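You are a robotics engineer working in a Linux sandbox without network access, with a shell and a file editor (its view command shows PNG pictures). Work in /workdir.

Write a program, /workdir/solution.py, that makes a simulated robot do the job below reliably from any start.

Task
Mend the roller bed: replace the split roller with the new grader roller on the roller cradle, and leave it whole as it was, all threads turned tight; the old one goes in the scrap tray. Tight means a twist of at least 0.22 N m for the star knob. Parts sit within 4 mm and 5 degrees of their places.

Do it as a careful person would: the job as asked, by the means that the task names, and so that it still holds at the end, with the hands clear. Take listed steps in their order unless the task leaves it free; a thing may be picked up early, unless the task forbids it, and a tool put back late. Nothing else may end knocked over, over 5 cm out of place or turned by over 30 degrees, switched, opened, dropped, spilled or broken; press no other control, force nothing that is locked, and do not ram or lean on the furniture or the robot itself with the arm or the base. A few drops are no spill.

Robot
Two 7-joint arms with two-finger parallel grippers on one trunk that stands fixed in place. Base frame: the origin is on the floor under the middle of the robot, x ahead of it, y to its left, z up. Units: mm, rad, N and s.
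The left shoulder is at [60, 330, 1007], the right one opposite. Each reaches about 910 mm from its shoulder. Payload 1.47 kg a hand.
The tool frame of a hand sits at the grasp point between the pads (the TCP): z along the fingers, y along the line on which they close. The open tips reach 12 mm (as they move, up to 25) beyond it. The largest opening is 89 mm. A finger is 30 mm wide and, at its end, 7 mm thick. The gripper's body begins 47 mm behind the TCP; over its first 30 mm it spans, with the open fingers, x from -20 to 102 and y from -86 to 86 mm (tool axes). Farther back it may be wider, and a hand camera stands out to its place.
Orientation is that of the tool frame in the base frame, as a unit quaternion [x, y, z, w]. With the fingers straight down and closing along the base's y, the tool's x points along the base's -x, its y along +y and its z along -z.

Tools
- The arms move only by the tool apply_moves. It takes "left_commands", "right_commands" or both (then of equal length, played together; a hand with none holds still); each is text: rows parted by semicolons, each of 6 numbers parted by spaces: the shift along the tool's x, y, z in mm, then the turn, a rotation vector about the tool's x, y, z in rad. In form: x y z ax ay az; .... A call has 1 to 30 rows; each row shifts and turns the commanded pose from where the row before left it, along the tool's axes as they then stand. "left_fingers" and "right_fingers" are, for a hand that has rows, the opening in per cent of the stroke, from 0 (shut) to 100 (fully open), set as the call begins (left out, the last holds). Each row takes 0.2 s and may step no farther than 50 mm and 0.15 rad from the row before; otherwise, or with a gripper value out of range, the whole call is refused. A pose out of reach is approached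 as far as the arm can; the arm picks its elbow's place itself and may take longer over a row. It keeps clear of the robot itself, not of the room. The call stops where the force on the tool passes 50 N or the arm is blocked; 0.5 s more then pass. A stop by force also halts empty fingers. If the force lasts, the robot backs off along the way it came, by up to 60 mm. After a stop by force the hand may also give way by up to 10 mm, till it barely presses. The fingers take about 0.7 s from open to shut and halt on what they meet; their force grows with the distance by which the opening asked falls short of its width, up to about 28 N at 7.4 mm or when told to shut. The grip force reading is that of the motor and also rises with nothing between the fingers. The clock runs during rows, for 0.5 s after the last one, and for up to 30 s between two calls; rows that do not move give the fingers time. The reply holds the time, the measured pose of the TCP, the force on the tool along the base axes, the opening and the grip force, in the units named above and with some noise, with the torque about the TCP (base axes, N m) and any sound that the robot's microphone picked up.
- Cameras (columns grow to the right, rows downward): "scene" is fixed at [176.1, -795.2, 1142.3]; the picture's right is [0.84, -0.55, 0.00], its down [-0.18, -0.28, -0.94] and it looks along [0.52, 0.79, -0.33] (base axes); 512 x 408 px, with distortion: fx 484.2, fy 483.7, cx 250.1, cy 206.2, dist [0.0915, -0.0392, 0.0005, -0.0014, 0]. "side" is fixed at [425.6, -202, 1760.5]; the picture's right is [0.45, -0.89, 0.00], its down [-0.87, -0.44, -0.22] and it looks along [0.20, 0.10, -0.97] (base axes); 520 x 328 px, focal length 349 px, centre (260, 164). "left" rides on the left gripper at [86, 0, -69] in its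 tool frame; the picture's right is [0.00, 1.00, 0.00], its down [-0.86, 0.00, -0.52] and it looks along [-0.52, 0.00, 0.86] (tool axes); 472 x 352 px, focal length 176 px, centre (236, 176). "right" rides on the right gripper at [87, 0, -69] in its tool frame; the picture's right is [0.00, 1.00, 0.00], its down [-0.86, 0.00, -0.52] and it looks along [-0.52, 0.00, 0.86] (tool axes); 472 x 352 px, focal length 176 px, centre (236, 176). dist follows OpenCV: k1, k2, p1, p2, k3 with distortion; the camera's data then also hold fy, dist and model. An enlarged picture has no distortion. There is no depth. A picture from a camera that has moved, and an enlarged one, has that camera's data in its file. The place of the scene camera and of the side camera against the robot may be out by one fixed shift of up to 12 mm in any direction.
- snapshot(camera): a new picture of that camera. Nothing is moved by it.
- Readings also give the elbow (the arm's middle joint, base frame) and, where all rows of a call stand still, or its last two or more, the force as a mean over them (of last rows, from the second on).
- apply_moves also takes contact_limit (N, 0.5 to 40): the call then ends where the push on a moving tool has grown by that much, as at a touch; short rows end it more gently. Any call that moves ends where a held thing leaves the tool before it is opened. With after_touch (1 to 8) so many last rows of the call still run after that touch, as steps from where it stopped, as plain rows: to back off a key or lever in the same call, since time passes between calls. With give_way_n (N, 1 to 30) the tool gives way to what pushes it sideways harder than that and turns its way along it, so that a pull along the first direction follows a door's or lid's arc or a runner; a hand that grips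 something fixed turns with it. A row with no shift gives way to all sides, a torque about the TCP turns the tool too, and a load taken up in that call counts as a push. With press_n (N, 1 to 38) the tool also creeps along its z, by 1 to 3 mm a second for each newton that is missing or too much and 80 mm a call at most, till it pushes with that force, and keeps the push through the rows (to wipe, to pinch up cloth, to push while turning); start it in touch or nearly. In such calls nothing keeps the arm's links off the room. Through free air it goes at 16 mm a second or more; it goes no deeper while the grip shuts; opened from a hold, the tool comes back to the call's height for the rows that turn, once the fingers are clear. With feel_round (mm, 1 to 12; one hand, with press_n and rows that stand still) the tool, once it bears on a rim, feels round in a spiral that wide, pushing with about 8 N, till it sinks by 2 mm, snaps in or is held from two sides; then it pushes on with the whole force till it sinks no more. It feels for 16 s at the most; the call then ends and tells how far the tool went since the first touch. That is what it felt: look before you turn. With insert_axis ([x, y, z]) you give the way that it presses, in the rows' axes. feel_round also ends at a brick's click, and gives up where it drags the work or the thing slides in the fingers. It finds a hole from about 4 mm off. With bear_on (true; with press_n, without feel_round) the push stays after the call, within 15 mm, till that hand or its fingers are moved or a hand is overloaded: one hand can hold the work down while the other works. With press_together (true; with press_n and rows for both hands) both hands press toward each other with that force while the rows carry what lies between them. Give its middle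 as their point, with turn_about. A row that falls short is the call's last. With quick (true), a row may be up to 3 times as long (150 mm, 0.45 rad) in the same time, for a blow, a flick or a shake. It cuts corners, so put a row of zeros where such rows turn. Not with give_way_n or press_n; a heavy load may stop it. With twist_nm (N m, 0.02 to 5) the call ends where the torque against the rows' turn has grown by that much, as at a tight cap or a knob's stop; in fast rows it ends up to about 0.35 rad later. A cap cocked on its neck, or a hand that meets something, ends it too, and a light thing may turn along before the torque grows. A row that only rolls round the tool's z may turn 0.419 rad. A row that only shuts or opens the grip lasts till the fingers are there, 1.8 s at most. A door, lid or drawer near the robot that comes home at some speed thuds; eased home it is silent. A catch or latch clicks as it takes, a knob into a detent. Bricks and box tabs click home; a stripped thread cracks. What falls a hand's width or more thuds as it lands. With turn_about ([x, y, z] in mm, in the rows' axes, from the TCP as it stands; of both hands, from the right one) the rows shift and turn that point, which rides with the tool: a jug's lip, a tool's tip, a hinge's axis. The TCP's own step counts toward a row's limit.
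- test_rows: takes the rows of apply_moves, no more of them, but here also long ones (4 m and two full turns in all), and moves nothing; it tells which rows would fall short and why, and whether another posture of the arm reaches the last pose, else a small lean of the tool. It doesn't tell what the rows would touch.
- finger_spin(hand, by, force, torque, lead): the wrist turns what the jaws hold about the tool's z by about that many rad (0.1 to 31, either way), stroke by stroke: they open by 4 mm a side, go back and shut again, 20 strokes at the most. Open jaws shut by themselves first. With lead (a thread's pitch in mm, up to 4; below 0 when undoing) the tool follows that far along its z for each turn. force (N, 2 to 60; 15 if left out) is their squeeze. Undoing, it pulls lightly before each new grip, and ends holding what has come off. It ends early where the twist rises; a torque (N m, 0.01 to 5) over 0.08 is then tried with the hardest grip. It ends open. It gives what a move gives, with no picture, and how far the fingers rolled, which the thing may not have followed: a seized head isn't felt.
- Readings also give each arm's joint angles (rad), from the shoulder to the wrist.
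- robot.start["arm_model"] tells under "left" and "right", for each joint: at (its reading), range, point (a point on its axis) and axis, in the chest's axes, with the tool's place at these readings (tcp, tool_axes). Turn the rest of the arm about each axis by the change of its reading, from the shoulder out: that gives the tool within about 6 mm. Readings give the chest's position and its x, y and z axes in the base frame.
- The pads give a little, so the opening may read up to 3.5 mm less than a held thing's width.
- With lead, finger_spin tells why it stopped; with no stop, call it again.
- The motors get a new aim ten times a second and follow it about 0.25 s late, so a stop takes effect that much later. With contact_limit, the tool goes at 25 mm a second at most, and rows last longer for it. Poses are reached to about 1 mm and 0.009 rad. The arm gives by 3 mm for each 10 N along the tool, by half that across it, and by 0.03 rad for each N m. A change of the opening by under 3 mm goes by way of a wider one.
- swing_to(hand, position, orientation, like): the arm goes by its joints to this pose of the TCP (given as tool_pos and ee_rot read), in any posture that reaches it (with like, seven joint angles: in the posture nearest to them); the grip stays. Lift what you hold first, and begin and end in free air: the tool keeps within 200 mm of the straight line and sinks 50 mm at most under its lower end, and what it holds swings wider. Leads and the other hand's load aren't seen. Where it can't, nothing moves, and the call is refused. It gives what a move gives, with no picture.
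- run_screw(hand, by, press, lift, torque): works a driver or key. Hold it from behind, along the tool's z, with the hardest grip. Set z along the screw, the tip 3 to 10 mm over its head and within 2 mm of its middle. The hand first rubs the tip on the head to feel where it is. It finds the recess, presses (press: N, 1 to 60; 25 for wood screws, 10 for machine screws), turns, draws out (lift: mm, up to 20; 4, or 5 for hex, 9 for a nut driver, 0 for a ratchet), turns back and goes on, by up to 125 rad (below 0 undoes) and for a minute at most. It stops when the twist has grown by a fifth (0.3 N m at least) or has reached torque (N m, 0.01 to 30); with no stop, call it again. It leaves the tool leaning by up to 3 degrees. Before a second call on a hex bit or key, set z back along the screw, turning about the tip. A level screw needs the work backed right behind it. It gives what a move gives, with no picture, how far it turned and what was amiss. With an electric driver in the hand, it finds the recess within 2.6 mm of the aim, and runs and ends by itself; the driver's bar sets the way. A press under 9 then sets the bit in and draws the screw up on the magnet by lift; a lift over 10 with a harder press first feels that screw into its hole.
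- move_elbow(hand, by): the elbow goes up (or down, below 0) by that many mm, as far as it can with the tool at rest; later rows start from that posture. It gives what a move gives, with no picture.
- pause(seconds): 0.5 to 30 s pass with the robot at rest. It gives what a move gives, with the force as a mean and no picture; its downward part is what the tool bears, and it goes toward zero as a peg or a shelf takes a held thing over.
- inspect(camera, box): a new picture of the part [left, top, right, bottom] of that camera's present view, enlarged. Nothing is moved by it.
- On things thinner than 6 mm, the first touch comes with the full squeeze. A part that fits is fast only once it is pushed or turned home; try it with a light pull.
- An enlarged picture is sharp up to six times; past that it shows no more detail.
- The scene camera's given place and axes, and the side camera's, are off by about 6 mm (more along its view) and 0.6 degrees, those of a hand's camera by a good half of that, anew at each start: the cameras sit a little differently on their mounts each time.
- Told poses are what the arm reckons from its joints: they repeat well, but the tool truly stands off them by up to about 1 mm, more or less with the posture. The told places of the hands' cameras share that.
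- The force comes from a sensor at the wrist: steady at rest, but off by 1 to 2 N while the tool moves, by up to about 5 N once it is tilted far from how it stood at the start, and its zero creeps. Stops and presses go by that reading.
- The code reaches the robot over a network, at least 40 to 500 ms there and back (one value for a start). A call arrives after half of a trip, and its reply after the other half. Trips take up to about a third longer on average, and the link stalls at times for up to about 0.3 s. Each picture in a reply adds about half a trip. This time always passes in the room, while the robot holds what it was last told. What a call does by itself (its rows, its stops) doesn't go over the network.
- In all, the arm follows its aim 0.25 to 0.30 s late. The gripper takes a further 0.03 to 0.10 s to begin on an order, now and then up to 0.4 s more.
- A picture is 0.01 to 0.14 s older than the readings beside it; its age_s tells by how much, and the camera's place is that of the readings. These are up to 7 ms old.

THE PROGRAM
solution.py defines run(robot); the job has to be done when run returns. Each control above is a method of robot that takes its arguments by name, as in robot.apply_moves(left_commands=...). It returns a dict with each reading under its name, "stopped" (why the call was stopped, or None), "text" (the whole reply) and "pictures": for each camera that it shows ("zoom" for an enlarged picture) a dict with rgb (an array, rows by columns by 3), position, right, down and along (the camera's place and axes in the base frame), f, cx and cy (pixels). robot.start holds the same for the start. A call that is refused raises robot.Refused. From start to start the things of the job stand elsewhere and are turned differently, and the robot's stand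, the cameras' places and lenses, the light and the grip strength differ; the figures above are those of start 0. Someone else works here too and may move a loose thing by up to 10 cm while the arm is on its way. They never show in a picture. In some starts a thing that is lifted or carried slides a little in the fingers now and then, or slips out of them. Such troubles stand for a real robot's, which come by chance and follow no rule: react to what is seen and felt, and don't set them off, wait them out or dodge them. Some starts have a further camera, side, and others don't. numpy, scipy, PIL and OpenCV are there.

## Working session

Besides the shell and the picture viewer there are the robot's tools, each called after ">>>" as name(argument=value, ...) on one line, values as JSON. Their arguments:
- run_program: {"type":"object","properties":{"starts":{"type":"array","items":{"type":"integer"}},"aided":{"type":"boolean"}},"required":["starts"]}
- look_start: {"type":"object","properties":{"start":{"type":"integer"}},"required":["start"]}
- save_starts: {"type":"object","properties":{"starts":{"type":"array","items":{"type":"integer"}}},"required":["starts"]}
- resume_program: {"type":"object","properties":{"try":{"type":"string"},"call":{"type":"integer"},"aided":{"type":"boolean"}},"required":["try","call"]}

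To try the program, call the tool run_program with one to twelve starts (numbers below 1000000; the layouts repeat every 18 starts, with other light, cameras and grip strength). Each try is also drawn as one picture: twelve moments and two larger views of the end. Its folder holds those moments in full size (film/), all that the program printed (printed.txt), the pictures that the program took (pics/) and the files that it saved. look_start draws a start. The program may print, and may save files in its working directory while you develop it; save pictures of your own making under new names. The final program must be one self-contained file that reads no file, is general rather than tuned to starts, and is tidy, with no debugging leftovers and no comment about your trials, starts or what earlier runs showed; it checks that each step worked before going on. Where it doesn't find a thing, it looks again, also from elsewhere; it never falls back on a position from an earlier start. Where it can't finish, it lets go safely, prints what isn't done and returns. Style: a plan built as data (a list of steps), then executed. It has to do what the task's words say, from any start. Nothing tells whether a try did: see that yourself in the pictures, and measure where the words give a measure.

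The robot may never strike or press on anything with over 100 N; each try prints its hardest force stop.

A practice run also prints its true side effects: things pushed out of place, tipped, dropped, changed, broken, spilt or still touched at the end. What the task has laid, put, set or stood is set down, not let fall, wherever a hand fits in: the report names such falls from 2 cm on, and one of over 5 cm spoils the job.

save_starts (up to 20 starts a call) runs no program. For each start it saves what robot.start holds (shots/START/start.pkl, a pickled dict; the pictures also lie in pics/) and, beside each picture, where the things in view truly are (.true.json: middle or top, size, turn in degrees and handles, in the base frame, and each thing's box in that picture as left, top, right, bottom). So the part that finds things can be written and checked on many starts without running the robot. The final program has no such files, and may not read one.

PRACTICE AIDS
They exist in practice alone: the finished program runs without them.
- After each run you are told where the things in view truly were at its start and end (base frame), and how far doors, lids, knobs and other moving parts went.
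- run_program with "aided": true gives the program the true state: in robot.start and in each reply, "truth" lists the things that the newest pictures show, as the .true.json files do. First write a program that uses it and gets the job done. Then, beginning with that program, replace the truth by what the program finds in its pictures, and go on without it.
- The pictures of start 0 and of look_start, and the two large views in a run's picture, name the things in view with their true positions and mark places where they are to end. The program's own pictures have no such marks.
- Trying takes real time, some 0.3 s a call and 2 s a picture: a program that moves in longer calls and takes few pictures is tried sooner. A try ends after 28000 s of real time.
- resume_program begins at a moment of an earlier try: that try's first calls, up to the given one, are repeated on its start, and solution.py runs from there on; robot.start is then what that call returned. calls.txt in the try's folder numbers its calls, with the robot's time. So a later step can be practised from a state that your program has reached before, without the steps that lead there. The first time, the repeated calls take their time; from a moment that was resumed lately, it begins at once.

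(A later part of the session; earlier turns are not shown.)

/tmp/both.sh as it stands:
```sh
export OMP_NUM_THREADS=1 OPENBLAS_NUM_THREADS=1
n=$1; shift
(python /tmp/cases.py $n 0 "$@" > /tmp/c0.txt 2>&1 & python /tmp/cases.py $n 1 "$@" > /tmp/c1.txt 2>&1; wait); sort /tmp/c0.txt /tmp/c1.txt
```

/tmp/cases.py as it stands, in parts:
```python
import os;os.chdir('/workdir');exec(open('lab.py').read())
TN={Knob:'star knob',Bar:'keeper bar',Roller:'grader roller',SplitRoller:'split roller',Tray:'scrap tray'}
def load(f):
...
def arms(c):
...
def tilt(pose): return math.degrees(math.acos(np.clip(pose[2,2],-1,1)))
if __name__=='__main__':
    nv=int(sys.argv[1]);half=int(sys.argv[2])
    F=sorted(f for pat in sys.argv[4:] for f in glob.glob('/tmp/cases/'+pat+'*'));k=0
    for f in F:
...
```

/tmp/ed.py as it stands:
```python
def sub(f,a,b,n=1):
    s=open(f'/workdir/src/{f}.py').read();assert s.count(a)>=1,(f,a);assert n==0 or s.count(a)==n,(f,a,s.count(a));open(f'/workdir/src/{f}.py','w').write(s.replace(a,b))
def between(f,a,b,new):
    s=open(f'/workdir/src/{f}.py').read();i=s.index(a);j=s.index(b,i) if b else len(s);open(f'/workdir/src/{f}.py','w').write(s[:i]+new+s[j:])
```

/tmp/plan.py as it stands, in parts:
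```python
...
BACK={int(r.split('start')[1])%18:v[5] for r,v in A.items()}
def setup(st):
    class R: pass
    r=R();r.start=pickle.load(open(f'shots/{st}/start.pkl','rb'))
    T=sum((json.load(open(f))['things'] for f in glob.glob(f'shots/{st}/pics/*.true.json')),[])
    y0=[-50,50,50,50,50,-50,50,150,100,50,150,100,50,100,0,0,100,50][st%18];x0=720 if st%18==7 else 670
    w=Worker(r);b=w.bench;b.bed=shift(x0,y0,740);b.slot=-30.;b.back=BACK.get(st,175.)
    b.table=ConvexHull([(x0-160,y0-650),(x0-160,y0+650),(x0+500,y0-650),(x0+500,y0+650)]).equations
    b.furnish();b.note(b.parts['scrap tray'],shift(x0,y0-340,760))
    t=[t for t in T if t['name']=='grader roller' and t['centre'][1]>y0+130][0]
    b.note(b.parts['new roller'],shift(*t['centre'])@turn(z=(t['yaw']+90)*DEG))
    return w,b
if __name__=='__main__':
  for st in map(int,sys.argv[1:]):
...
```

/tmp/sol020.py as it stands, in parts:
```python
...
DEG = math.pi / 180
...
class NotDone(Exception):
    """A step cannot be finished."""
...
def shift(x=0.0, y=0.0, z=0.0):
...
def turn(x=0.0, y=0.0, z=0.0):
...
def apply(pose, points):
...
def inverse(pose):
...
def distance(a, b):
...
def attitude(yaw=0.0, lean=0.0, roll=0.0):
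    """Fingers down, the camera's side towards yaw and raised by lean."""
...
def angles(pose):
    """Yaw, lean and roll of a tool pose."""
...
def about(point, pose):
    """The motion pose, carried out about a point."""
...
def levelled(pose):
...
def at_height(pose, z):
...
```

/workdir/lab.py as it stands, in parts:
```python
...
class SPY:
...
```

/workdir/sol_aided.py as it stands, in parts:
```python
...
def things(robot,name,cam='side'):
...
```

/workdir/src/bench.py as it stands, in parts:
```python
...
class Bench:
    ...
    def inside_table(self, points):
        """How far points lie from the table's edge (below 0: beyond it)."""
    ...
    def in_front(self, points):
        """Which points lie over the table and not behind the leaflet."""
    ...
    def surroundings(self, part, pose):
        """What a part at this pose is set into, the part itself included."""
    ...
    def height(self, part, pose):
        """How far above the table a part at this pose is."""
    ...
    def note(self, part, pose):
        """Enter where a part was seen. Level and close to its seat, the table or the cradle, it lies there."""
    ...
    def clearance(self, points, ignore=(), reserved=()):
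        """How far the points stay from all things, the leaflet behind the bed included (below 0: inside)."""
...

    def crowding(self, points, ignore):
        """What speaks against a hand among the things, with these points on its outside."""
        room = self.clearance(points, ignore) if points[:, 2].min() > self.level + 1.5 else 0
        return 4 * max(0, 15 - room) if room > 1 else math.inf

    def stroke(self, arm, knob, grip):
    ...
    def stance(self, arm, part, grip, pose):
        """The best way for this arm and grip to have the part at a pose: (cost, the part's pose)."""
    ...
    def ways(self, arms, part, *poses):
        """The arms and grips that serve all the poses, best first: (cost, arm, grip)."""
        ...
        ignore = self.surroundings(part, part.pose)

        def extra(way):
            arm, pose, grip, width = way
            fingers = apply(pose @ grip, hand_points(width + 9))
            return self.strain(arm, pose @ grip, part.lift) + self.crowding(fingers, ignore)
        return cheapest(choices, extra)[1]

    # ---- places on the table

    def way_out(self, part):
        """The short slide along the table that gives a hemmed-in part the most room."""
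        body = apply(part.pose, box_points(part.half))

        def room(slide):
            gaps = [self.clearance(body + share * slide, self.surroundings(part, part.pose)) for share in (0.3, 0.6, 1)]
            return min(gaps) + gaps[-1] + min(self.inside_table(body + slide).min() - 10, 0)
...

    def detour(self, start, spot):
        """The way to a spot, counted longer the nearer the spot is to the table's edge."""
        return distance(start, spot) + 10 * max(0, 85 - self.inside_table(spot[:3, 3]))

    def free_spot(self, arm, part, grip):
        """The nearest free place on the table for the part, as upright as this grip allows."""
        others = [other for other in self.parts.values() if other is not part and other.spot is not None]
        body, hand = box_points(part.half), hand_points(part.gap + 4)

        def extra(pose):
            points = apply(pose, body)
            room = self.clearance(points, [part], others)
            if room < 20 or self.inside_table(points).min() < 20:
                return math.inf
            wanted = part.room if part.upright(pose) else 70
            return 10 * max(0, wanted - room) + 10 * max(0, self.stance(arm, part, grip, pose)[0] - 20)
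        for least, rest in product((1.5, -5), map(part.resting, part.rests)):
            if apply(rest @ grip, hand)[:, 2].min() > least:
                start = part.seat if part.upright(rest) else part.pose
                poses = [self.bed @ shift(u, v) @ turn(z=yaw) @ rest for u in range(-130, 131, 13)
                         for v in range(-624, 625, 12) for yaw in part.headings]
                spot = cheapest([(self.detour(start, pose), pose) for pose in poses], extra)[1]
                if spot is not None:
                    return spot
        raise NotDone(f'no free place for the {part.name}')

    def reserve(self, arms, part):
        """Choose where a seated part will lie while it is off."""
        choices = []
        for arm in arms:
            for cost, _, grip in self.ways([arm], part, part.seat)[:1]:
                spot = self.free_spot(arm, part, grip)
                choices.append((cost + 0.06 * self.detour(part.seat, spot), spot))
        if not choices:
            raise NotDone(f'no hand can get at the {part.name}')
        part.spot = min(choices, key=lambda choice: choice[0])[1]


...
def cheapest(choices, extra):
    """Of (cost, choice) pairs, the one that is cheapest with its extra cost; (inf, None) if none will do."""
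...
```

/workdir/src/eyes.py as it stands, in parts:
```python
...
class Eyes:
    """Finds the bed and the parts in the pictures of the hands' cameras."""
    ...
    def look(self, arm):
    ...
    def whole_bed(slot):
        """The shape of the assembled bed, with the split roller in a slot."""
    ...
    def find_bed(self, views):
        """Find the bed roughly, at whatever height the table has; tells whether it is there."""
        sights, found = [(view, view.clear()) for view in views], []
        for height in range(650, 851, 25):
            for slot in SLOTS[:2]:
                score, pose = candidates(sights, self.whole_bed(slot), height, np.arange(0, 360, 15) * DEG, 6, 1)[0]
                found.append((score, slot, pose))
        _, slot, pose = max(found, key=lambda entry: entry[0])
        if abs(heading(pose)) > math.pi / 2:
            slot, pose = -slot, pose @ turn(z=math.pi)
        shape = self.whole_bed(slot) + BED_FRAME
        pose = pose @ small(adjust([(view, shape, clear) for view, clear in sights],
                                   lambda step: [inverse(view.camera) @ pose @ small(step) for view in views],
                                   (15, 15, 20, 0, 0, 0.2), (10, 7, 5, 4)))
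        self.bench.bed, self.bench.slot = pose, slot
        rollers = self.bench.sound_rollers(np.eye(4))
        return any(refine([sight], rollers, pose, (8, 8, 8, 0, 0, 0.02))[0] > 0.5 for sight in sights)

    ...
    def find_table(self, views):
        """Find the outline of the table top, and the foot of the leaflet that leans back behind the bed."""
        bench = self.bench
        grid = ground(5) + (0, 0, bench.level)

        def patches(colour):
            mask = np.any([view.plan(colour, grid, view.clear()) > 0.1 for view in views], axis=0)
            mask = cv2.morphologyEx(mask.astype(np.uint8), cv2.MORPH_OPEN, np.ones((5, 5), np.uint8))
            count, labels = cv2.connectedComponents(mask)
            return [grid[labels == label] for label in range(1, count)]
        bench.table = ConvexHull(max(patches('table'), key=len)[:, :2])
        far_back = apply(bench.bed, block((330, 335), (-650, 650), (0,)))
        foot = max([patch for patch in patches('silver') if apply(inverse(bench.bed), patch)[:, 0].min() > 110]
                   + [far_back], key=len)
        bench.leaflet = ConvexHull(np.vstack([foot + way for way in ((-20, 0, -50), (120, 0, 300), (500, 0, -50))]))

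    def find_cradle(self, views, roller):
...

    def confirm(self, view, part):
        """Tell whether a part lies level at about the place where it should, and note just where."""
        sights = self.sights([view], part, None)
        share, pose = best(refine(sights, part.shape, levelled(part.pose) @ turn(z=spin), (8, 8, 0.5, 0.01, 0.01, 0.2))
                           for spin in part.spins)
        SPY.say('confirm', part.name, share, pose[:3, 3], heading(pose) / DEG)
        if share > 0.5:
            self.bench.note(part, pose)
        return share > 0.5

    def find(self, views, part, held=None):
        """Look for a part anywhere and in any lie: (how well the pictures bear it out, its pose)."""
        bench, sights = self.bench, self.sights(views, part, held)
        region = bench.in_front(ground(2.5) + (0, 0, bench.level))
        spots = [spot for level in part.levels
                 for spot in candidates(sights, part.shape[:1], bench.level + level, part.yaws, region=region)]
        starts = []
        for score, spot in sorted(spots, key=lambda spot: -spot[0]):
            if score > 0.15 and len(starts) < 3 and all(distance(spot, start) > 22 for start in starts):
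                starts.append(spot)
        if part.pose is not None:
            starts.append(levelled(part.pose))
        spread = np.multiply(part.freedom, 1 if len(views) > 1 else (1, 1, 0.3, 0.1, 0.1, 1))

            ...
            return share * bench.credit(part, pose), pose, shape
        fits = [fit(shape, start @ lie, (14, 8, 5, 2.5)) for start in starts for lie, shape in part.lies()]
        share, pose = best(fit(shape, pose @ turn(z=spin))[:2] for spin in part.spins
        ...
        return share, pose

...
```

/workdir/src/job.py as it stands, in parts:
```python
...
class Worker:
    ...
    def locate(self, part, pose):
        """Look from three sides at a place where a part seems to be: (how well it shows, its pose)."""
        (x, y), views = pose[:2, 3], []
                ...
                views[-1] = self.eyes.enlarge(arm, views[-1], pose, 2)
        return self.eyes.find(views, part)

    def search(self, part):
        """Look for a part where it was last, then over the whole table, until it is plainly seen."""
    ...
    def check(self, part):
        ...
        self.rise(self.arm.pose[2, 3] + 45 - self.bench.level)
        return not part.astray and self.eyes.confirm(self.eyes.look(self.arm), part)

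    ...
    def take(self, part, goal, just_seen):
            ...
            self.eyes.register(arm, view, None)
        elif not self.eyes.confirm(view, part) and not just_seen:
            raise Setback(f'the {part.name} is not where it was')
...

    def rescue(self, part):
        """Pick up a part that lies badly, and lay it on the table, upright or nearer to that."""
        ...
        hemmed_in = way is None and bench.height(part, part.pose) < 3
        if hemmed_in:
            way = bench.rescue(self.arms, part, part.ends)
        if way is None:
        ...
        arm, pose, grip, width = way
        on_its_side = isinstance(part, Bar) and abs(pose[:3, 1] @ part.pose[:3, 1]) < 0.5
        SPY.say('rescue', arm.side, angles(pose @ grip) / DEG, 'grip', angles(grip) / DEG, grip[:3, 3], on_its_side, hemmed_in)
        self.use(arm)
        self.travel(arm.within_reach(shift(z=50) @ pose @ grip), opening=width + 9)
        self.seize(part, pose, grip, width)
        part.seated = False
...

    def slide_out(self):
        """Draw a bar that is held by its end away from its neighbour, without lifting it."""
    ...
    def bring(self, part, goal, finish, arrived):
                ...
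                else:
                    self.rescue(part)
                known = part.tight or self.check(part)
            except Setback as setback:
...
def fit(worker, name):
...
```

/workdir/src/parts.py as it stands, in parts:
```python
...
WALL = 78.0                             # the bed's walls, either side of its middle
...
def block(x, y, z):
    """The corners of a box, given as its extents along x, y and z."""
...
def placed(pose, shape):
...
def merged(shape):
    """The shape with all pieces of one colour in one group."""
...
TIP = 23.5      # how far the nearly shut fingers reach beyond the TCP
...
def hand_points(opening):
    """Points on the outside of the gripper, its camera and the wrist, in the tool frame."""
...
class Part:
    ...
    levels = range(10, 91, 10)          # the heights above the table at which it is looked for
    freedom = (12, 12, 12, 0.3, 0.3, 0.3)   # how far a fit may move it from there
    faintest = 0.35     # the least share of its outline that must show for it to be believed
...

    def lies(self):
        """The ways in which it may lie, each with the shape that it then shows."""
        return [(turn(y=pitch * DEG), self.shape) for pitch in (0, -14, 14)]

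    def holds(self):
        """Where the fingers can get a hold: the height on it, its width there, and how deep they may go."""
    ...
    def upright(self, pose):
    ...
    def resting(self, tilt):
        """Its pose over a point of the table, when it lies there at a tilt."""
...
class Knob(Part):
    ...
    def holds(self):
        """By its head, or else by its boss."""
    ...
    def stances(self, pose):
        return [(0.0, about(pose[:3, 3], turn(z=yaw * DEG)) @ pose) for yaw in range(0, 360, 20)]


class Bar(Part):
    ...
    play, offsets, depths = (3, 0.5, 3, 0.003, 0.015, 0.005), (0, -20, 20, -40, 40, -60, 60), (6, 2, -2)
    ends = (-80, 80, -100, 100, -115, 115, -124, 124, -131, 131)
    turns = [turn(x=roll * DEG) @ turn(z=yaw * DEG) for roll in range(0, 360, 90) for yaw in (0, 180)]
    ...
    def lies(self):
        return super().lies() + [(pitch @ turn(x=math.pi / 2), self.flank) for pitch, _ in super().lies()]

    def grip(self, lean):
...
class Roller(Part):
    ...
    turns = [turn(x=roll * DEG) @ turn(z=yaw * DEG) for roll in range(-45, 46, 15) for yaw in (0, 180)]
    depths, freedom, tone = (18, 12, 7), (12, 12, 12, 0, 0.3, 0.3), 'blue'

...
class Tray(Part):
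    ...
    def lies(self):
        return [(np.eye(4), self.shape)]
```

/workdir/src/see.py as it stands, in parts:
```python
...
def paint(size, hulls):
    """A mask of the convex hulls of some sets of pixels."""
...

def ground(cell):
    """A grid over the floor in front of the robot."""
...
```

View /workdir/view/m1.png

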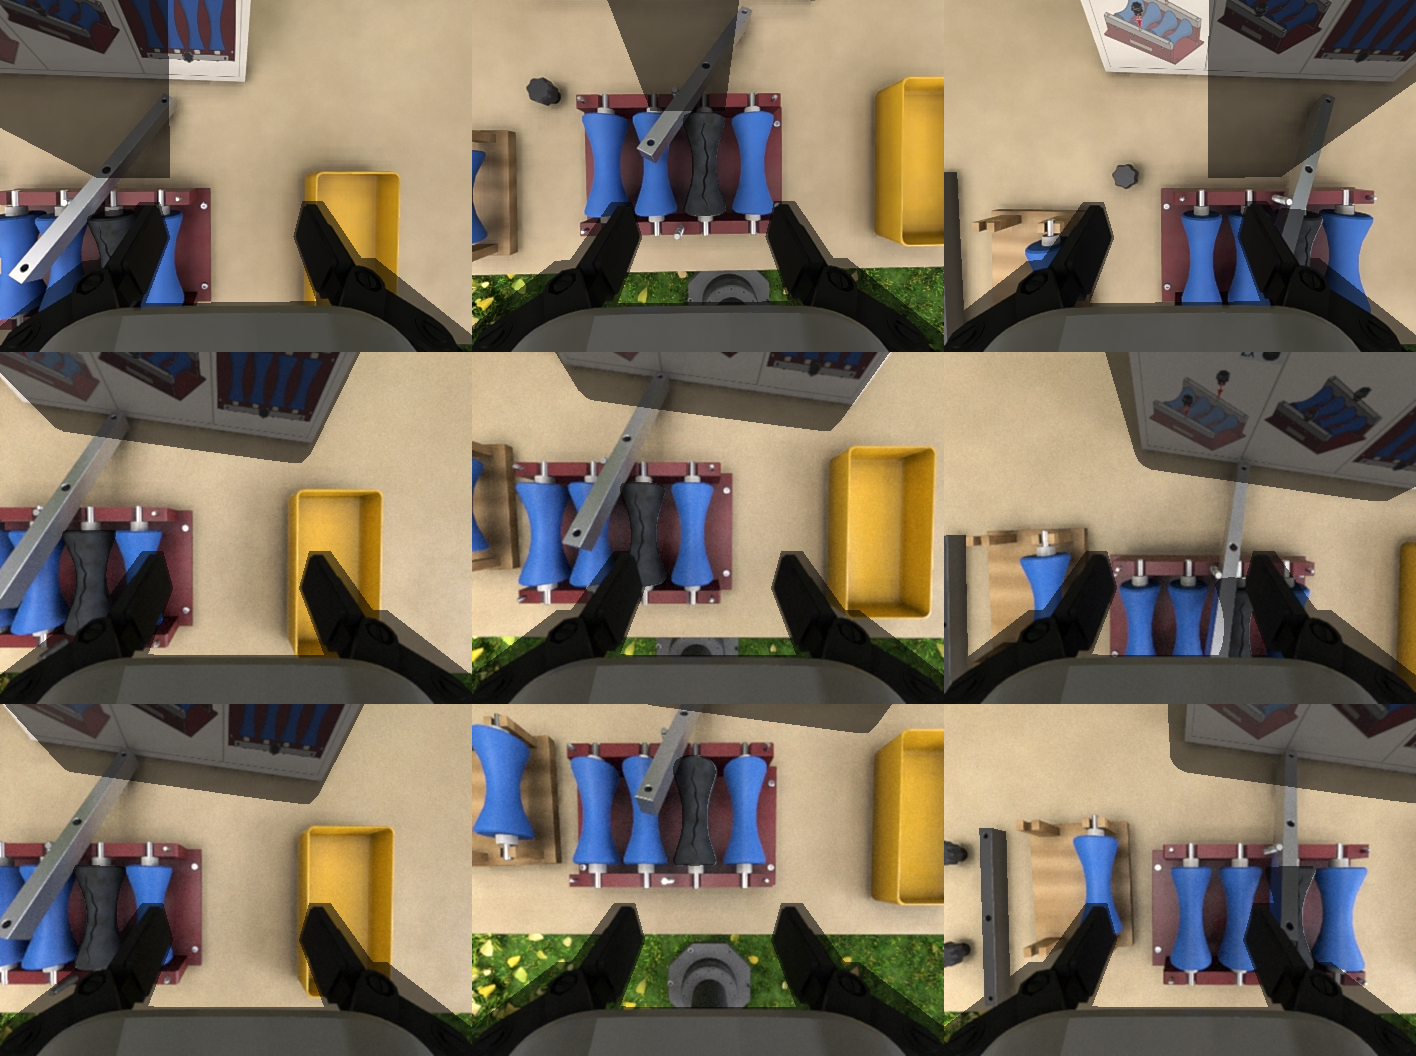

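```bash
cd /workdir && python - <<'E'
exec(open('/tmp/ed.py').read())
between('see',"def ground(cell)","",'''def lattice(x, y, cell):
    """A grid over a plane, given as its extents along x and y."""
    return np.stack(np.meshgrid(np.arange(*x, cell), np.arange(*y, cell), 0.0, indexing='ij'), -1)[:, :, 0]


def ground(cell):
    """A grid over the floor in front of the robot."""
    return lattice((300, 1100), (-800, 800), cell)


def candidates(sights, shape, frame, grid, yaws, region=True):
    """Where on a frame's plane the (view, clear) pairs show a shape's colours: [(score, pose)], best first."""
    shape, cell = merged(shape), grid[1, 0, 0] - grid[0, 0, 0]
    plans = [sum(view.plan(colour, apply(frame @ shift(z=np.vstack(pieces)[:, 2].mean()), grid), clear)
                 for view, clear in sights) for colour, pieces in shape]
    radius = int(max(np.linalg.norm(np.vstack(pieces)[:, :2], axis=1).max() for _, pieces in shape) / cell) + 5
    scores = np.zeros((len(yaws), *grid.shape[:2]), np.float32)
    for score, yaw in zip(scores, yaws):
        for plan, (_, pieces) in zip(plans, placed(turn(z=yaw), shape)):
            inside = paint((2 * radius + 1,) * 2, [radius + piece[:, 1::-1] / cell for piece in pieces])
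            border = cv2.dilate(inside, np.ones((5, 5), np.uint8)) - inside
            score += cv2.filter2D(plan.astype(np.float32), -1, inside / inside.sum() - border / border.sum())
    peaks, found = scores.max(axis=0) * region, []
    for _ in range(3):
        row, column = np.unravel_index(np.argmax(peaks), peaks.shape)
        pose = frame @ shift(*grid[row, column]) @ turn(z=yaws[np.argmax(scores[:, row, column])])
        found.append((float(peaks[row, column]), pose))
        cv2.circle(peaks, (int(column), int(row)), int(14 / cell), -1, -1)
    return found


def distinct(found, count):
    """The poses of the best few candidates that lie apart."""
    poses = []
    for score, pose in sorted(found, key=lambda entry: -entry[0]):
        if score > 0.15 and len(poses) < count and all(distance(pose, other) > 22 for other in poses):
            poses.append(pose)
    return poses
''')
sub('eyes',"""                score, pose = candidates(sights, self.whole_bed(slot), height, np.arange(0, 360, 15) * DEG, 6, 1)[0]
""","""                score, pose = candidates(sights, self.whole_bed(slot), shift(z=height), ground(6), yaws)[0]
""")
sub('eyes',"sights, found = [(view, view.clear()) for view in views], []","sights, yaws, found = [(view, view.clear()) for view in views], np.arange(0, 360, 15) * DEG, []")
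between('eyes',"    def find(self","        spread = np.multiply",'''    def guesses(self, sights, part):
        """Poses from which to fit a part: where its colour shows, lying level or sloping, and where it was."""
        bench, shape, grid = self.bench, part.shape[:1], ground(2.5)
        heights, region = [bench.level + level for level in part.levels], bench.in_front(grid + (0, 0, bench.level))
        poses = distinct([entry for z in heights
                          for entry in candidates(sights, shape, shift(z=z), grid, part.yaws, region)], 3)
        grid, yaws = lattice((-230, 230), (-110, 110), 2.5), np.arange(-24, 25, 4) * DEG
        for pose in poses[:2]:
            frames = [at_height(pose, z) @ turn(y=slope * DEG) for z in heights for slope in part.slopes]
            poses += distinct([entry for frame in frames for entry in candidates(sights, shape, frame, grid, yaws)], 2)
        return poses if part.pose is None else poses + [levelled(part.pose)]

    def find(self, views, part, held=None):
        """Look for a part anywhere and in any lie: (how well the pictures bear it out, its pose)."""
        bench, sights = self.bench, self.sights(views, part, held)
''')
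sub('eyes',"""        fits = [fit(shape, start @ lie, (14, 8, 5, 2.5)) for start in starts for lie, shape in part.lies()]""",
"""        fits = [fit(shape, pose @ lie, (14, 8, 5, 2.5)) for pose in self.guesses(sights, part) for lie, shape in part.lies()]""")
sub('eyes',"""        foot = max([patch for patch in patches('silver') if apply(inverse(bench.bed), patch)[:, 0].min() > 110]
                   + [far_back], key=len)
        bench.leaflet = ConvexHull(np.vstack([foot + way for way in ((-20, 0, -50), (120, 0, 300), (500, 0, -50))]))
""","""        behind = [patch for patch in patches('silver') if apply(inverse(bench.bed), patch)[:, 0].min() > 140]
        foot = max([patch for patch in behind if len(patch) > 100], key=len, default=far_back)
        bench.leaflet = ConvexHull(np.vstack([foot + way for way in ((-6, 0, -15), (120, 0, 300), (500, 0, -15))]))
""")
sub('parts',"""        return [(turn(y=pitch * DEG), self.shape) for pitch in (0, -14, 14)]
""","""        return [(np.eye(4), self.shape)]
""")
sub('parts',"""        return super().lies() + [(pitch @ turn(x=math.pi / 2), self.flank) for pitch, _ in super().lies()]
""","""        return super().lies() + [(turn(x=math.pi / 2), self.flank)]
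""")
sub('parts',"""

    def lies(self):
        return [(np.eye(4), self.shape)]
""","\n")
sub('parts',"    freedom = (12, 12, 12, 0.3, 0.3, 0.3)","    slopes = ()                         # in degrees, at which it is looked for besides level\n    freedom = (12, 12, 12, 0.3, 0.3, 0.3)")
sub('parts',"    ends = (-80, 80,","    slopes, ends = (-24, -16, -8, 8, 16, 24), (-80, 80,")
sub('parts',"    depths, freedom, tone = (18, 12, 7), (12, 12, 12, 0, 0.3, 0.3), 'blue'","    depths, slopes, freedom, tone = (18, 12, 7), (-26, -13, 13, 26), (12, 12, 12, 0, 0.3, 0.3), 'blue'")
E
tail -5 src/parts.py; sh /tmp/both.sh 3 bar,roller 020
```

```text
    def boxes(self):
        """Its floor and its walls, these taken as thicker than a finger."""
        boxes = [((x, 0, 0), (4.5, 55, 20)) for x in (-105.5, 105.5)] + [((0, 0, -20), (110, 55, TRAY_FLOOR))]
        boxes += [((0, y, 0), (110, 4.5, 20)) for y in (-50.5, 50.5)]
        return [(self.pose @ shift(*middle), half) for middle, half in boxes]
020_start0_0251 far bar [  33 -189   10] 180 | was 0.93 e1 | now 0.93 e1 t1 c1.0 7s 
020_start0_0297 split roller [  -5 -267   25] 161 | was 0.67 e1 | now 0.66 e1 t1 c1.0 6s 
020_start11_0315 near bar [ -17 -180   10] 0 | was 0.93 e1 | now 0.93 e1 t1 c1.0 7s 
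020_start11_0386 split roller [ -52 -203   34] 15 | was 0.28 e1 | now 0.67 e1 t3 c0.9 6s 
020_start11_0418 split roller [ -52 -203   34] 15 | was 0.09 e128 | now 0.18 e354 t6 c1.0 6s XX
020_start11_0430 split roller [ -52 -203   34] 15 | was 0.07 e510 | now 0.00 e595 t1 c1.0 6s XX
020_start12_0250 far bar [ 74 -55  62] 13 | was 0.53 e1 | now 0.80 e1 t12 c0.9 7s 
020_start15_0252 near bar [ -24 -310   48] 90 | was 0.82 e1 | now 0.82 e1 t88 c0.9 7s 
020_start15_0281 near bar [-20 356  22] 180 | was 0.55 e0 | now 0.83 e0 t1 c0.9 6s 
020_start15_0372 new roller [ 17 188  25] 51 | was 0.34 e0 | now 0.86 e0 t1 c1.0 6s 
020_start15_0401 new roller [ 17 188  25] 51 | was 0.33 e0 | now 0.83 e0 t0 c1.0 6s 
020_start1_0376 far bar [  35 -270    8] 90 | was 0.80 e1 | now 0.80 e1 t94 c1.0 6s 
020_start1_0401 far bar [ -32 -182   12] 160 | was 0.83 e1 | now 0.83 e1 t17 c1.0 6s 
020_start1_0468 new roller [ 58 140  27] 34 | was 0.33 e1 | now 0.83 e1 t3 c1.0 6s 
020_start1_0482 new roller [ 58 140  27] 34 | was 0.33 e1 | now 0.82 e1 t3 c1.0 6s 
020_start1_0499 new roller [ 58 140  27] 34 | was 0.32 e1 | now 0.81 e1 t6 c1.0 6s 
020_start2_0246 far bar [103 -18  56] 22 | was 0.13 e66 | now 0.78 e1 t22 c1.0 7s 
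020_start2_0262 far bar [103 -18  56] 22 | was 0.24 e15 | now 0.74 e0 t22 c1.0 7s 
020_start2_0276 far bar [103 -18  56] 22 | was 0.19 e140 | now 0.75 e1 t22 c1.0 7s 
020_start2_0290 far bar [103 -18  56] 22 | was 0.11 e50 | now 0.68 e1 t22 c1.0 7s 
020_start2_0306 far bar [103 -18  56] 22 | was 0.21 e15 | now 0.78 e1 t22 c1.0 7s 
020_start2_0326 far bar [103 -18  56] 22 | was 0.27 e89 | now 0.80 e1 t22 c1.0 7s 
020_start4_0456 near bar [-78   0  60] 0 | was 0.58 e2 | now 0.58 e2 t6 c1.0 6s 
020_start4_0524 split roller [   1 -254   25] 8 | was 0.68 e2 | now 0.65 e2 t1 c1.0 6s 
020_start4_0542 split roller [  52 -265   25] 34 | was 0.66 e1 | now 0.65 e1 t0 c1.0 5s 
020_start5_0323 split roller [   8 -198   42] 36 | was 0.50 e1 | now 0.66 e1 t0 c0.9 6s 
020_start5_0348 split roller [   8 -198   42] 36 | was 0.47 e1 | now 0.67 e1 t1 c0.9 6s 
020_start5_0362 split roller [   8 -198   42] 36 | was 0.08 e96 | now 0.04 e266 t10 c0.4 6s XX
020_start6_0433 far bar [ 96 -58  55] 91 | was 0.19 e153 | now 0.85 e1 t90 c1.0 7s 
020_start6_0446 far bar [ 96 -58  55] 91 | was 0.40 e99 | now 0.69 e13 t90 c0.9 7s XX
020_start6_0462 far bar [ 96 -58  55] 91 | was 0.18 e141 | now 0.85 e1 t90 c1.0 7s 
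020_start6_0479 far bar [ 96 -58  55] 91 | was 0.18 e208 | now 0.86 e1 t92 c1.0 7s 
020_start6_0498 far bar [ 96 -58  55] 91 | was 0.18 e135 | now 0.88 e1 t89 c1.0 7s 
020_start6_0515 far bar [ 96 -58  55] 91 | was 0.24 e88 | now 0.87 e1 t92 c1.0 7s 
020_start7_0264 far bar [109 -34  51] 20 | was 0.84 e1 | now 0.85 e1 t20 c1.0 7s 
020_start7_0309 split roller [   5 -175   25] 60 | was 0.72 e1 | now 0.79 e1 t0 c1.0 6s 
```

```bash
cd /workdir && cat > /tmp/t9.py <<'E'
exec(open('/tmp/cases.py').read().split("if __name__")[0])
P='/tmp/poses.pkl';K=pickle.load(open(P,'rb')) if os.path.exists(P) else {}
for f in sorted(f for pat in sys.argv[2:] for f in glob.glob('/tmp/cases/'+pat+'*')):
    if f in K and K[f] is None: continue
    c,b,V,p,t=load(f)
    if len(V)!=3 or t is None: K[f]=None;continue
    if not any(w in p.name for w in sys.argv[1].split(',')): continue
    if f not in K: K[f]=Eyes(None,b).find(V,p)
    s,pose=K[f]
    if pose is None or np.linalg.norm(pose[:3,3]-t['centre'])>6: print(f[11:-4],p.name,'not found %.2f'%s,np.round(apply(inverse(b.bed),t['centre'])));continue
    b.note(p,pose);A=arms(c);t0=time.time()
    goal=b.parts['scrap tray'].pose@shift(z=9) if 'split' in p.name else p.seat
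    w=None if p.astray else b.ways(A,p,p.pose,goal)
    out='take %s %.0f'%(w[0][1].side,w[0][0]) if w else ''
    if not w:
        r=b.rescue(A,p,p.offsets);out='rescue'
        if r is None: r=b.rescue(A,p,p.ends);out='slide'
        out='NONE' if r is None else '%s %s %s grip %s %s room %.1f'%(out,r[0].side,np.round(angles(r[1]@r[2])/DEG),np.round(angles(r[2])/DEG),np.round(r[2][:3,3]),b.clearance(apply(r[1]@r[2],hand_points(r[3]+9)),[p]))
    print(f[11:-4],p.name,np.round(apply(inverse(b.bed),t['centre'])).astype(int),'t%.0f'%tilt(pose),'%.2f'%s,out,'%.0fs'%(time.time()-t0),flush=True)
pickle.dump(K,open(P,'wb'))
E
python /tmp/t9.py bar,roller,knob 020_start0 020_start1_ 020_start2_0246 020_start4 020_start5 020_start6_0[0-3] 020_start6_0433 020_start7 020_start9_020 020_start11_0[0-3] 020_start12 020_start14 020_start15
```

```text
020_start0_0251 far bar [  33 -189   10] t1 0.93 take right 37 0s
020_start0_0297 split roller [  -5 -267   25] t1 0.66 NONE 1s
020_start11_0112 near knob [-75 -88  82] t3 0.51 rescue left [-62.  -0.  -0.] grip [-0. -3.  0.] [ 1.  0. 26.] room 14.6 2s
020_start11_0133 near knob [-75 -88  82] t1 0.49 rescue left [-53.  -0.  -1.] grip [ 0. -1. -0.] [ 0.  0. 26.] room 14.5 2s
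020_start11_0158 near knob not found 0.04 [-75. -88.  82.]
020_start11_0175 near knob not found 0.01 [-75. -88.  82.]
020_start11_0191 near knob not found 0.00 [-75. -88.  82.]
020_start11_0315 near bar [ -17 -180   10] t1 0.93 take right 14 0s
020_start11_0386 split roller [ -52 -203   34] t3 0.67 rescue left [-48.   0.   0.] grip [ 0.  3. -0.] [-1.  0. 16.] room 2.6 2s
020_start12_0250 far bar [ 74 -55  62] t12 0.80 rescue right [17. 30.  2.] grip [-0. 42. -0.] [36.  0. 20.] room 14.2 1s
020_start14_0117 near knob not found 0.22 [-23.  69.  21.]
020_start14_0134 near knob not found 0.26 [-23.  69.  21.]
020_start14_0159 near knob not found 0.22 [-23.  69.  21.]
020_start14_0187 near knob not found 0.24 [-23.  69.  21.]
020_start14_0202 near knob not found 0.00 [-23.  69.  21.]
020_start15_0252 near bar [ -24 -310   48] t88 0.82 rescue right [39. -0. -2.] grip [ 0.  0. -0.] [-40.   0.  17.] room 15.3 0s
020_start15_0281 near bar [-20 356  22] t1 0.83 rescue left [-6.  0. -1.] grip [-0. -0. -0.] [ 0.  0. 25.] room 12.6 0s
020_start15_0372 new roller [ 17 188  25] t1 0.86 take left 31 0s
020_start15_0401 new roller [ 17 188  25] t0 0.83 take left 31 0s
020_start1_0207 far knob [-6 60 49] t129 0.38 rescue left [-83.  45.   1.] grip [  0. -84.   0.] [22.  0. -7.] room 1.1 5s
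020_start1_0231 far knob [-6 60 49] t129 0.34 rescue left [-94.  45. -11.] grip [  0. -84.   0.] [22.  0. -7.] room 1.5 5s
020_start1_0248 far knob [-6 60 49] t130 0.33 rescue left [-94.  45.  -9.] grip [  0. -86.   0.] [22.  0. -7.] room 1.7 5s
020_start1_0272 far knob not found 0.00 [-6. 60. 49.]
020_start1_0309 far knob [ 29 482  16] t65 0.66 rescue left [136.  -0.  -3.] grip [-0. 65.  0.] [-6.  0. 21.] room 104.3 1s
020_start1_0376 far bar [  35 -270    8] t94 0.80 rescue right [-8.  0. -4.] grip [-0.  0. -0.] [-71.  -0.  25.] room 1.2 1s
020_start1_0401 far bar [ -32 -182   12] t17 0.83 take left 103 0s
020_start1_0468 new roller [ 58 140  27] t3 0.83 NONE 1s
020_start1_0482 new roller [ 58 140  27] t3 0.82 NONE 1s
020_start1_0499 new roller [ 58 140  27] t6 0.81 NONE 1s
020_start2_0246 far bar [103 -18  56] t22 0.78 rescue left [-15.  30.   3.] grip [-0. 52. -0.] [13.  0. 19.] room 20.0 0s
020_start4_0209 far knob [106  62  18] t90 0.39 NONE 5s
020_start4_0224 far knob [106  62  18] t88 0.27 NONE 5s
020_start4_0239 far knob not found 0.10 [106.  62.  18.]
020_start4_0255 far knob [106  62  18] t105 0.33 rescue left [ 6. 15.  5.] grip [  0. -91.   0.] [20.  0. -5.] room 1.7 2s
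020_start4_0270 far knob [106  62  18] t102 0.41 rescue left [ -9.  15. -36.] grip [  0. -90.   0.] [22. -0. -9.] room 1.5 4s
020_start4_0285 far knob not found 0.08 [106.  62.  18.]
020_start4_0308 far knob not found 0.11 [106.  62.  18.]
020_start4_0331 far knob [116  50  16] t60 0.50 rescue left [-14.  15. -25.] grip [  0. -36.  -0.] [21. -0. 16.] room 8.2 3s
020_start4_0363 far knob not found 0.09 [116.  50.  16.]
020_start4_0383 far knob not found 0.04 [116.  50.  16.]
020_start4_0413 far knob [123 332  28] t62 0.65 rescue left [117.  -0.  -6.] grip [-0. 62. -0.] [-13.   0.  25.] room 13.6 1s
020_start4_0456 near bar [-78   0  60] t6 0.58 take right 11 0s
020_start4_0524 split roller [   1 -254   25] t1 0.65 rescue right [ -2.   0. -15.] grip [ 0.  0. -0.] [-0.  0. 12.] room 1.3 1s
020_start4_0542 split roller [  52 -265   25] t0 0.65 NONE 1s
020_start5_0114 near knob [ -69 -190   12] t179 0.77 rescue right [ 6. 67.  0.] grip [   0. -114.    0.] [ 14.   0. -12.] room 14.3 0s
020_start5_0146 near knob [ -48 -247   18] t90 0.68 rescue right [ 13.  60. -18.] grip [  0. -30.  -0.] [20. -0. 18.] room 3.2 1s
020_start5_0323 split roller [   8 -198   42] t0 0.66 rescue right [-0.  0.  0.] grip [ 0. -0.  0.] [ 0.  0. 16.] room 14.9 0s
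020_start5_0348 split roller [   8 -198   42] t1 0.67 rescue right [ 0.  0. -1.] grip [ 0. -0. -0.] [ 0.  0. 16.] room 14.3 0s
020_start5_0362 split roller not found 0.04 [   8. -198.   42.]
020_start6_0209 far knob [ 69 165  12] t179 0.69 rescue left [80. 15. -1.] grip [   0. -165.    0.] [ -5.   0. -17.] room 14.3 1s
020_start6_0240 far knob [ 91 492  12] t179 0.77 rescue left [-36.  67.   0.] grip [   0. -112.    0.] [ 15.  -0. -12.] room 23.0 0s
020_start6_0272 far knob [ 92 490  18] t89 0.74 rescue left [-39.  15.   5.] grip [ -0. 104.   0.] [-14.  -0.  14.] room 41.7 1s
020_start6_0304 far knob [ 91 492  16] t61 0.69 rescue left [19. 15. -0.] grip [-0. 76. -0.] [-8. -0. 19.] room 45.7 1s
020_start6_0334 far knob [ 69 495  18] t90 0.67 rescue left [19. 15.  0.] grip [ -0. 105.   0.] [-14.   0.  14.] room 42.2 1s
020_start6_0364 far knob [ 91 492  16] t60 0.73 rescue left [23. 15.  5.] grip [-0. 75. -0.] [-8.  0. 20.] room 39.1 1s
020_start6_0433 far bar [ 96 -58  55] t90 0.85 rescue right [ 3. 30.  0.] grip [-0. 50.  0.] [14.  0. 20.] room 16.3 0s
020_start7_0264 far bar [109 -34  51] t20 0.85 rescue left [-29.  30.  -3.] grip [-0. 49. -0.] [14.  0. 20.] room 20.7 0s
020_start7_0309 split roller [   5 -175   25] t0 0.79 rescue left [  3.  15. -15.] grip [-0. 15.  0.] [ 6.  0. 19.] room 2.9 1s
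020_start9_0204 far knob [187  41  12] t179 0.61 rescue left [-16.  30.  -1.] grip [  -0. -150.    0.] [  1.   0. -17.] room 13.3 1s
```

```bash
cd /workdir && python - <<'E'
exec(open('/tmp/ed.py').read())
between('bench',"    def rescue(","    # ---- places on the table",'''    def rescue(self, arms, part, offsets, margin):
        """The best way to pick up a part that lies anyhow, so as to lay it down nearer to upright.

        The fingers open by a margin beyond its width. Gives (arm, the part's pose, grip, its width there), or None."""
        rests, choices = [(abs(tilt), part.resting(tilt)) for tilt in part.rests], []
        for (aim, width, depths), frame, slack in product(part.holds(), part.turns, part.slack):
            pose, hand = part.pose @ frame, hand_points(width + margin)
            yaw, slant = math.atan2(-pose[0, 1], pose[1, 1]), math.asin(np.clip(pose[2, 1], -1, 1))
            roll = slant - math.copysign(slack * DEG, slant)
            if abs(roll) > 47 * DEG or abs(slant) < (slack - 6) * DEG:
                continue
            pose = about(apply(pose, (0, 0, aim)), turn(z=yaw) @ turn(x=roll - slant) @ turn(z=-yaw)) @ pose
            for lean, offset, side, (rank, depth) in product(
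                    (0, -15, 15, -25, 30, 45, 60, 67), offsets, (0, -11, 11), enumerate(depths)):
                tool = shift(*apply(pose, (offset, 0, aim))) @ attitude(yaw, lean * DEG, roll)
                grip = inverse(pose) @ tool @ shift(side, 0, depth - TIP)
                tilts = [tilt for tilt, rest in rests if apply(rest @ grip, hand)[:, 2].min() > 1.7]
                if tilts:
                    cost = 3 * (tilts[0] + slack) + 0.3 * abs(lean) + abs(roll) / DEG + 0.5 * (abs(offset) + abs(side))
                    choices += [(cost + 8 * rank + 20 * (part.width - width), (arm, pose, grip, width)) for arm in arms]
        ignore = self.surroundings(part, part.pose)
        unfit = [arm for arm in arms if not self.ways([arm], part, part.goal)]

        def extra(way):
            arm, pose, grip, width = way
            strain = self.strain(arm, pose @ grip, part.lift) + 40 * (arm in unfit and not isinstance(part, Knob))
            fingers = apply(pose @ grip, hand_points(width + margin))
            return strain + self.crowding(fingers, ignore) if strain < math.inf else strain
        return cheapest(choices, extra)[1]

''')
s=open('/tmp/t9.py').read()
s=s.replace("""        r=b.rescue(A,p,p.offsets);out='rescue'
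        if r is None: r=b.rescue(A,p,p.ends);out='slide'
""","""        p.goal=goal
        for out,o,m in (('rescue',p.offsets,9),('tight',p.offsets,4),('slide',p.ends,9)):
            r=b.rescue(A,p,o,m)
            if r: break
""").replace("r[3]+9","r[3]+m");open('/tmp/t9.py','w').write(s)
E
python /tmp/t9.py bar,roller,knob 020_start0 020_start1_04 020_start4_02 020_start4_05 020_start7
```

```text
020_start0_0251 far bar [  33 -189   10] t1 0.93 take right 37 0s
020_start0_0297 split roller [  -5 -267   25] t1 0.66 NONE 1s
020_start1_0401 far bar [ -32 -182   12] t17 0.83 take left 103 0s
020_start1_0468 new roller [ 58 140  27] t3 0.83 tight left [ 16. -15. -30.] grip [  0. -15.   0.] [-6. -0. 19.] room 1.2 2s
020_start1_0482 new roller [ 58 140  27] t3 0.82 tight left [ 16. -15. -30.] grip [  0. -15.   0.] [-6.  0. 19.] room 1.3 2s
020_start1_0499 new roller [ 58 140  27] t6 0.81 tight left [ 15. -15. -30.] grip [  0. -15.  -0.] [-6.  0. 19.] room 1.0 1s
020_start4_0209 far knob [106  62  18] t90 0.39 NONE 6s
020_start4_0224 far knob [106  62  18] t88 0.27 NONE 6s
020_start4_0239 far knob not found 0.10 [106.  62.  18.]
020_start4_0255 far knob [106  62  18] t105 0.33 rescue left [ 6. 15.  5.] grip [  0. -91.   0.] [20.  0. -5.] room 1.7 1s
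020_start4_0270 far knob [106  62  18] t102 0.41 rescue left [ -9.  15. -36.] grip [  0. -90.   0.] [22. -0. -9.] room 1.5 2s
020_start4_0285 far knob not found 0.08 [106.  62.  18.]
020_start4_0524 split roller [   1 -254   25] t1 0.65 rescue right [ -2.   0. -15.] grip [ 0.  0. -0.] [-0.  0. 12.] room 1.3 1s
020_start4_0542 split roller [  52 -265   25] t0 0.65 NONE 1s
020_start7_0264 far bar [109 -34  51] t20 0.85 rescue left [-29.  30.  -3.] grip [-0. 49. -0.] [14.  0. 20.] room 20.7 0s
020_start7_0309 split roller [   5 -175   25] t0 0.79 rescue right [  3.  15. -15.] grip [-0. 15.  0.] [ 6.  0. 19.] room 2.9 1s
```

```bash
cd /workdir && python - <<'E'
exec(open('/tmp/ed.py').read())
sub('bench',"    def rescue(self, arms, part, offsets, margin):","    def rescue(self, arms, part, goal, offsets, margin, least):")
sub('bench','''        The fingers open by a margin beyond its width. Gives (arm, the part's pose, grip, its width there), or None."""''',
'''        The fingers open by a margin beyond its width, and keep at least some room from other things.
        Gives (arm, the part's pose, grip, its width there), or None."""''')
sub('bench',"self.ways([arm], part, part.goal)]","self.ways([arm], part, goal)]")
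sub('bench',"""            strain = self.strain(arm, pose @ grip, part.lift) + 40 * (arm in unfit and not isinstance(part, Knob))
            fingers = apply(pose @ grip, hand_points(width + margin))
            return strain + self.crowding(fingers, ignore) if strain < math.inf else strain
""","""            strain = self.strain(arm, pose @ grip, part.lift) + 40 * (arm in unfit)
            fingers = apply(pose @ grip, hand_points(width + margin))
            return strain + self.crowding(fingers, ignore, least) if strain < math.inf else strain
""")
sub('bench',"    def crowding(self, points, ignore):","    def crowding(self, points, ignore, least=1.0):")
sub('bench',"""        room = self.clearance(points, ignore) if points[:, 2].min() > self.level + 1.5 else 0
        return 4 * max(0, 15 - room) if room > 1 else math.inf
""","""        room = self.clearance(points, ignore) if points[:, 2].min() > self.level + 1.5 else -math.inf
        return 4 * max(0, 15 - room) if room > least else math.inf
""")
between('bench',"    def detour(","    def free_spot",'''    def detour(self, part, start, spot):
        """The way to a spot. It counts as longer near the table's edge, and for a knob where it crosses the rollers."""
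        way = apply(inverse(self.bed), np.linspace(start[:3, 3], spot[:3, 3], 20))
        crossing = np.all(np.abs(way[:, :2]) < (WALL - 8, 125), axis=1).mean() * isinstance(part, Knob)
        return distance(start, spot) * (1 + 6 * crossing) + 10 * max(0, 85 - self.inside_table(spot[:3, 3]))

''')
between('bench',"        def extra(pose):\n            points = apply(pose, body)","        raise NotDone(f'no free place",'''        def extra(pose):
            points = apply(pose, body)
            room = self.clearance(points, [part], others)
            if room < 20 or self.inside_table(points).min() < 20:
                return math.inf
            wanted = part.room if part.upright(pose) else 70
            return 10 * max(0, wanted - room) + 10 * max(0, self.stance(arm, part, grip, pose)[0] - 20)
        for least, rest in product((1.5, -5), map(part.resting, part.rests)):
            if apply(rest @ grip, hand)[:, 2].min() > least:
                # A tilted part goes near the front edge, where a hand can lean far over to take it again.
                start, farthest = (part.seat, 130) if part.upright(rest) else (part.pose, -26)
                poses = [self.bed @ shift(u, v) @ turn(z=yaw) @ rest for u in range(-130, farthest + 1, 13)
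                         for v in range(-624, 625, 12) for yaw in part.headings]
                spot = cheapest([(self.detour(part, start, pose), pose) for pose in poses], extra)[1]
                if spot is not None:
                    return spot
''')
sub('bench',"self.detour(part.seat, spot)","self.detour(part, part.seat, spot)")
sub('parts',"""        return [(0.0, about(pose[:3, 3], turn(z=yaw * DEG)) @ pose) for yaw in range(0, 360, 20)]
""","""        \"\"\"Any turn about the upright; a tilted knob had best point its head at the robot.\"\"\"
        poses = [about(pose[:3, 3], turn(z=yaw * DEG)) @ pose for yaw in range(0, 360, 20)]
        return [(20 * (stance[0, 2] + math.hypot(*stance[:2, 2])), stance) for stance in poses]
""")
between('job',"    def rescue(self, part):","        on_its_side =",'''    def rescue(self, part, goal):
        """Pick up a part that lies badly, and lay it on the table, upright or nearer to that."""
        bench = self.bench
        ends = part.ends if bench.height(part, part.pose) < 3 else ()
        for offsets, margin, least in (part.offsets, 9, 1), (ends, 9, 1), (part.offsets, 4, 1), (part.offsets, 4, -3):
            way = bench.rescue(self.arms, part, goal, offsets, margin, least)
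            if way is not None:
                break
        else:
            raise NotDone(f'no hand can get at the {part.name}')
        arm, pose, grip, width = way
''')
sub('job',"on_its_side, hemmed_in)","on_its_side, offsets is ends, margin, least)")
sub('job',"opening=width + 9)\n        self.seize","opening=width + margin)\n        self.seize")
sub('job',"        if hemmed_in:\n            return self.slide_out()","        if offsets is ends:\n            return self.slide_out()")
sub('job',"                    self.rescue(part)\n","                    self.rescue(part, goal())\n")
sub('job',"""        return self.eyes.find(views, part)

    def search""","""        for other in self.bench.parts.values():
            if other is not part and other.pose is not None and not other.seated and distance(other.pose, pose) < 200:
                self.eyes.confirm(views, other)
        return self.eyes.find(views, part)

    def search""")
sub('job','''"""Look from three sides at a place where a part seems to be: (how well it shows, its pose)."""''','''"""Look from three sides at a place where a part seems to be, and at what it may have pushed there.

        Gives how well the part shows, and its pose."""''')
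sub('job',"self.eyes.confirm(self.eyes.look(self.arm), part)","self.eyes.confirm([self.eyes.look(self.arm)], part)")
sub('job',"self.eyes.confirm(view, part)","self.eyes.confirm([view], part)")
sub('eyes',"    def confirm(self, view, part):","    def confirm(self, views, part):")
sub('eyes',"self.sights([view], part, None)","self.sights(views, part, None)")
s=open('/tmp/t9.py').read()
s=s.replace("for out,o,m in (('rescue',p.offsets,9),('tight',p.offsets,4),('slide',p.ends,9)):","for out,o,m,l in (('rescue',p.offsets,9,1),('slide',p.ends,9,1),('tight',p.offsets,4,1),('squeeze',p.offsets,4,-3)):").replace("b.rescue(A,p,o,m)","b.rescue(A,p,goal,o,m,l)")
s=s.replace("    b.note(p,pose);","""    for o in b.parts.values():
        if o is not p and not o.seated and distance(o.pose,pose)<200:
            q=o.pose;ok=Eyes(None,b).confirm(V,o);print('   ',o.name,ok,'%.2f'%SPY.last[2],np.round(o.pose[:3,3]-q[:3,3],1))
    b.note(p,pose);""")
open('/tmp/t9.py','w').write(s)
s=open('/tmp/plan.py').read()
s=s.replace("b.back=BACK.get(st,175.)","b.back=BACK.get(st,175.);foot=apply(b.bed,block((b.back,b.back+5),(-220,220),(0,)));b.leaflet=ConvexHull(np.vstack([foot + way for way in ((-6, 0, -15), (120, 0, 300), (500, 0, -15))]))").replace("]).equations","])")
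s=s.replace("    return w,b\n","    b.cradle=max((at_height(b.parts['new roller'].pose,740)@shift(0,y) for y in(-41,41)),key=lambda p:p[1,3])\n    return w,b\n")
open('/tmp/plan.py','w').write(s)
E
python /tmp/t9.py bar,roller,knob 020_start0 020_start1_04 020_start4_02[02] 020_start4_05 020_start7 020_start11_03 020_start15
```

```text
    scrap tray True 0.87 [-1.1  0.2  0. ]
    far knob False 0.38 [0. 0. 0.]
020_start0_0251 far bar [  33 -189   10] t1 0.93 take right 37 0s
    scrap tray True 0.62 [-1.8 -8.7  0. ]
    far knob True 0.51 [-5.1 -2.2  0. ]
    far bar True 0.93 [-0.1 -0.4  0. ]
020_start0_0297 split roller [  -5 -267   25] t1 0.66 tight right [ -2.   0. -30.] grip [-0. -0.  0.] [-11.   0.  17.] room 1.4 1s
    scrap tray True 0.87 [0.5 0.6 0. ]
    near knob True 0.83 [ 0.4 -0.   0. ]
    far knob True 0.85 [-0.3  0.4  0. ]
020_start11_0315 near bar [ -17 -180   10] t1 0.93 take right 14 0s
    scrap tray True 0.74 [0.3 0.5 0. ]
    near knob False 0.17 [0. 0. 0.]
    near bar True 0.80 [-0.1 -4.   0. ]
    far knob False 0.16 [0. 0. 0.]
020_start11_0386 split roller [ -52 -203   34] t3 0.67 rescue right [-48.   0.   0.] grip [ 0.  3. -0.] [-1.  0. 16.] room 2.6 1s
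    scrap tray True 0.65 [-0.3  0.4  0. ]
    near knob True 0.86 [-0.1 -0.   0. ]
020_start15_0252 near bar [ -24 -310   48] t88 0.82 rescue right [39. -0. -2.] grip [ 0.  0. -0.] [-40.   0.  17.] room 15.6 0s
    new roller True 0.83 [ 0.2 -0.1  0. ]
020_start15_0281 near bar [-20 356  22] t1 0.83 rescue left [-6.  0. -1.] grip [-0. -0. -0.] [ 0.  0. 25.] room 12.6 0s
    far knob True 0.82 [-0.  -0.6  0. ]
020_start15_0372 new roller [ 17 188  25] t1 0.86 take left 31 0s
    far knob True 0.81 [ 0.1 -0.2  0. ]
020_start15_0401 new roller [ 17 188  25] t0 0.83 take left 31 0s
    scrap tray True 0.80 [-1.9 -3.2  0. ]
020_start1_0401 far bar [ -32 -182   12] t17 0.83 take left 103 0s
020_start1_0468 new roller [ 58 140  27] t3 0.83 tight left [ 16. -15. -30.] grip [  0. -15.   0.] [-6. -0. 19.] room 1.2 1s
020_start1_0482 new roller [ 58 140  27] t3 0.82 tight left [ 16. -15. -30.] grip [  0. -15.   0.] [-6.  0. 19.] room 1.3 1s
020_start1_0499 new roller [ 58 140  27] t6 0.81 tight left [ 15. -15. -30.] grip [  0. -15.  -0.] [-6.  0. 19.] room 1.0 1s
020_start4_0209 far knob [106  62  18] t90 0.39 squeeze left [-53.  30. -17.] grip [  0. -60.   0.] [22.  0. -9.] room -2.6 6s
020_start4_0224 far knob [106  62  18] t88 0.27 squeeze left [-51.  45. -24.] grip [  0. -43.  -0.] [21.  0. -2.] room -1.2 7s
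    scrap tray True 0.74 [ 0.8 -8.1  0. ]
    far bar True 0.84 [-0.4  4.7  0. ]
020_start4_0524 split roller [   1 -254   25] t1 0.65 take right 87 0s
    scrap tray True 0.67 [ 1.2 -8.7  0. ]
    far bar True 0.84 [-0.1  4.5  0. ]
020_start4_0542 split roller [  52 -265   25] t0 0.65 tight right [ -2.  -0. -15.] grip [-0. -0.  0.] [ 0.  0. 16.] room 1.3 1s
020_start7_0264 far bar [109 -34  51] t20 0.85 rescue left [-29.  30.  -3.] grip [-0. 49. -0.] [14.  0. 20.] room 20.7 0s
    scrap tray True 0.87 [-1.8  0.6  0. ]
    far bar True 0.85 [ 0.5 -2.2  0. ]
020_start7_0309 split roller [   5 -175   25] t0 0.79 rescue right [  3.  15. -15.] grip [-0. 15.  0.] [ 6.  0. 19.] room 4.5 1s
```

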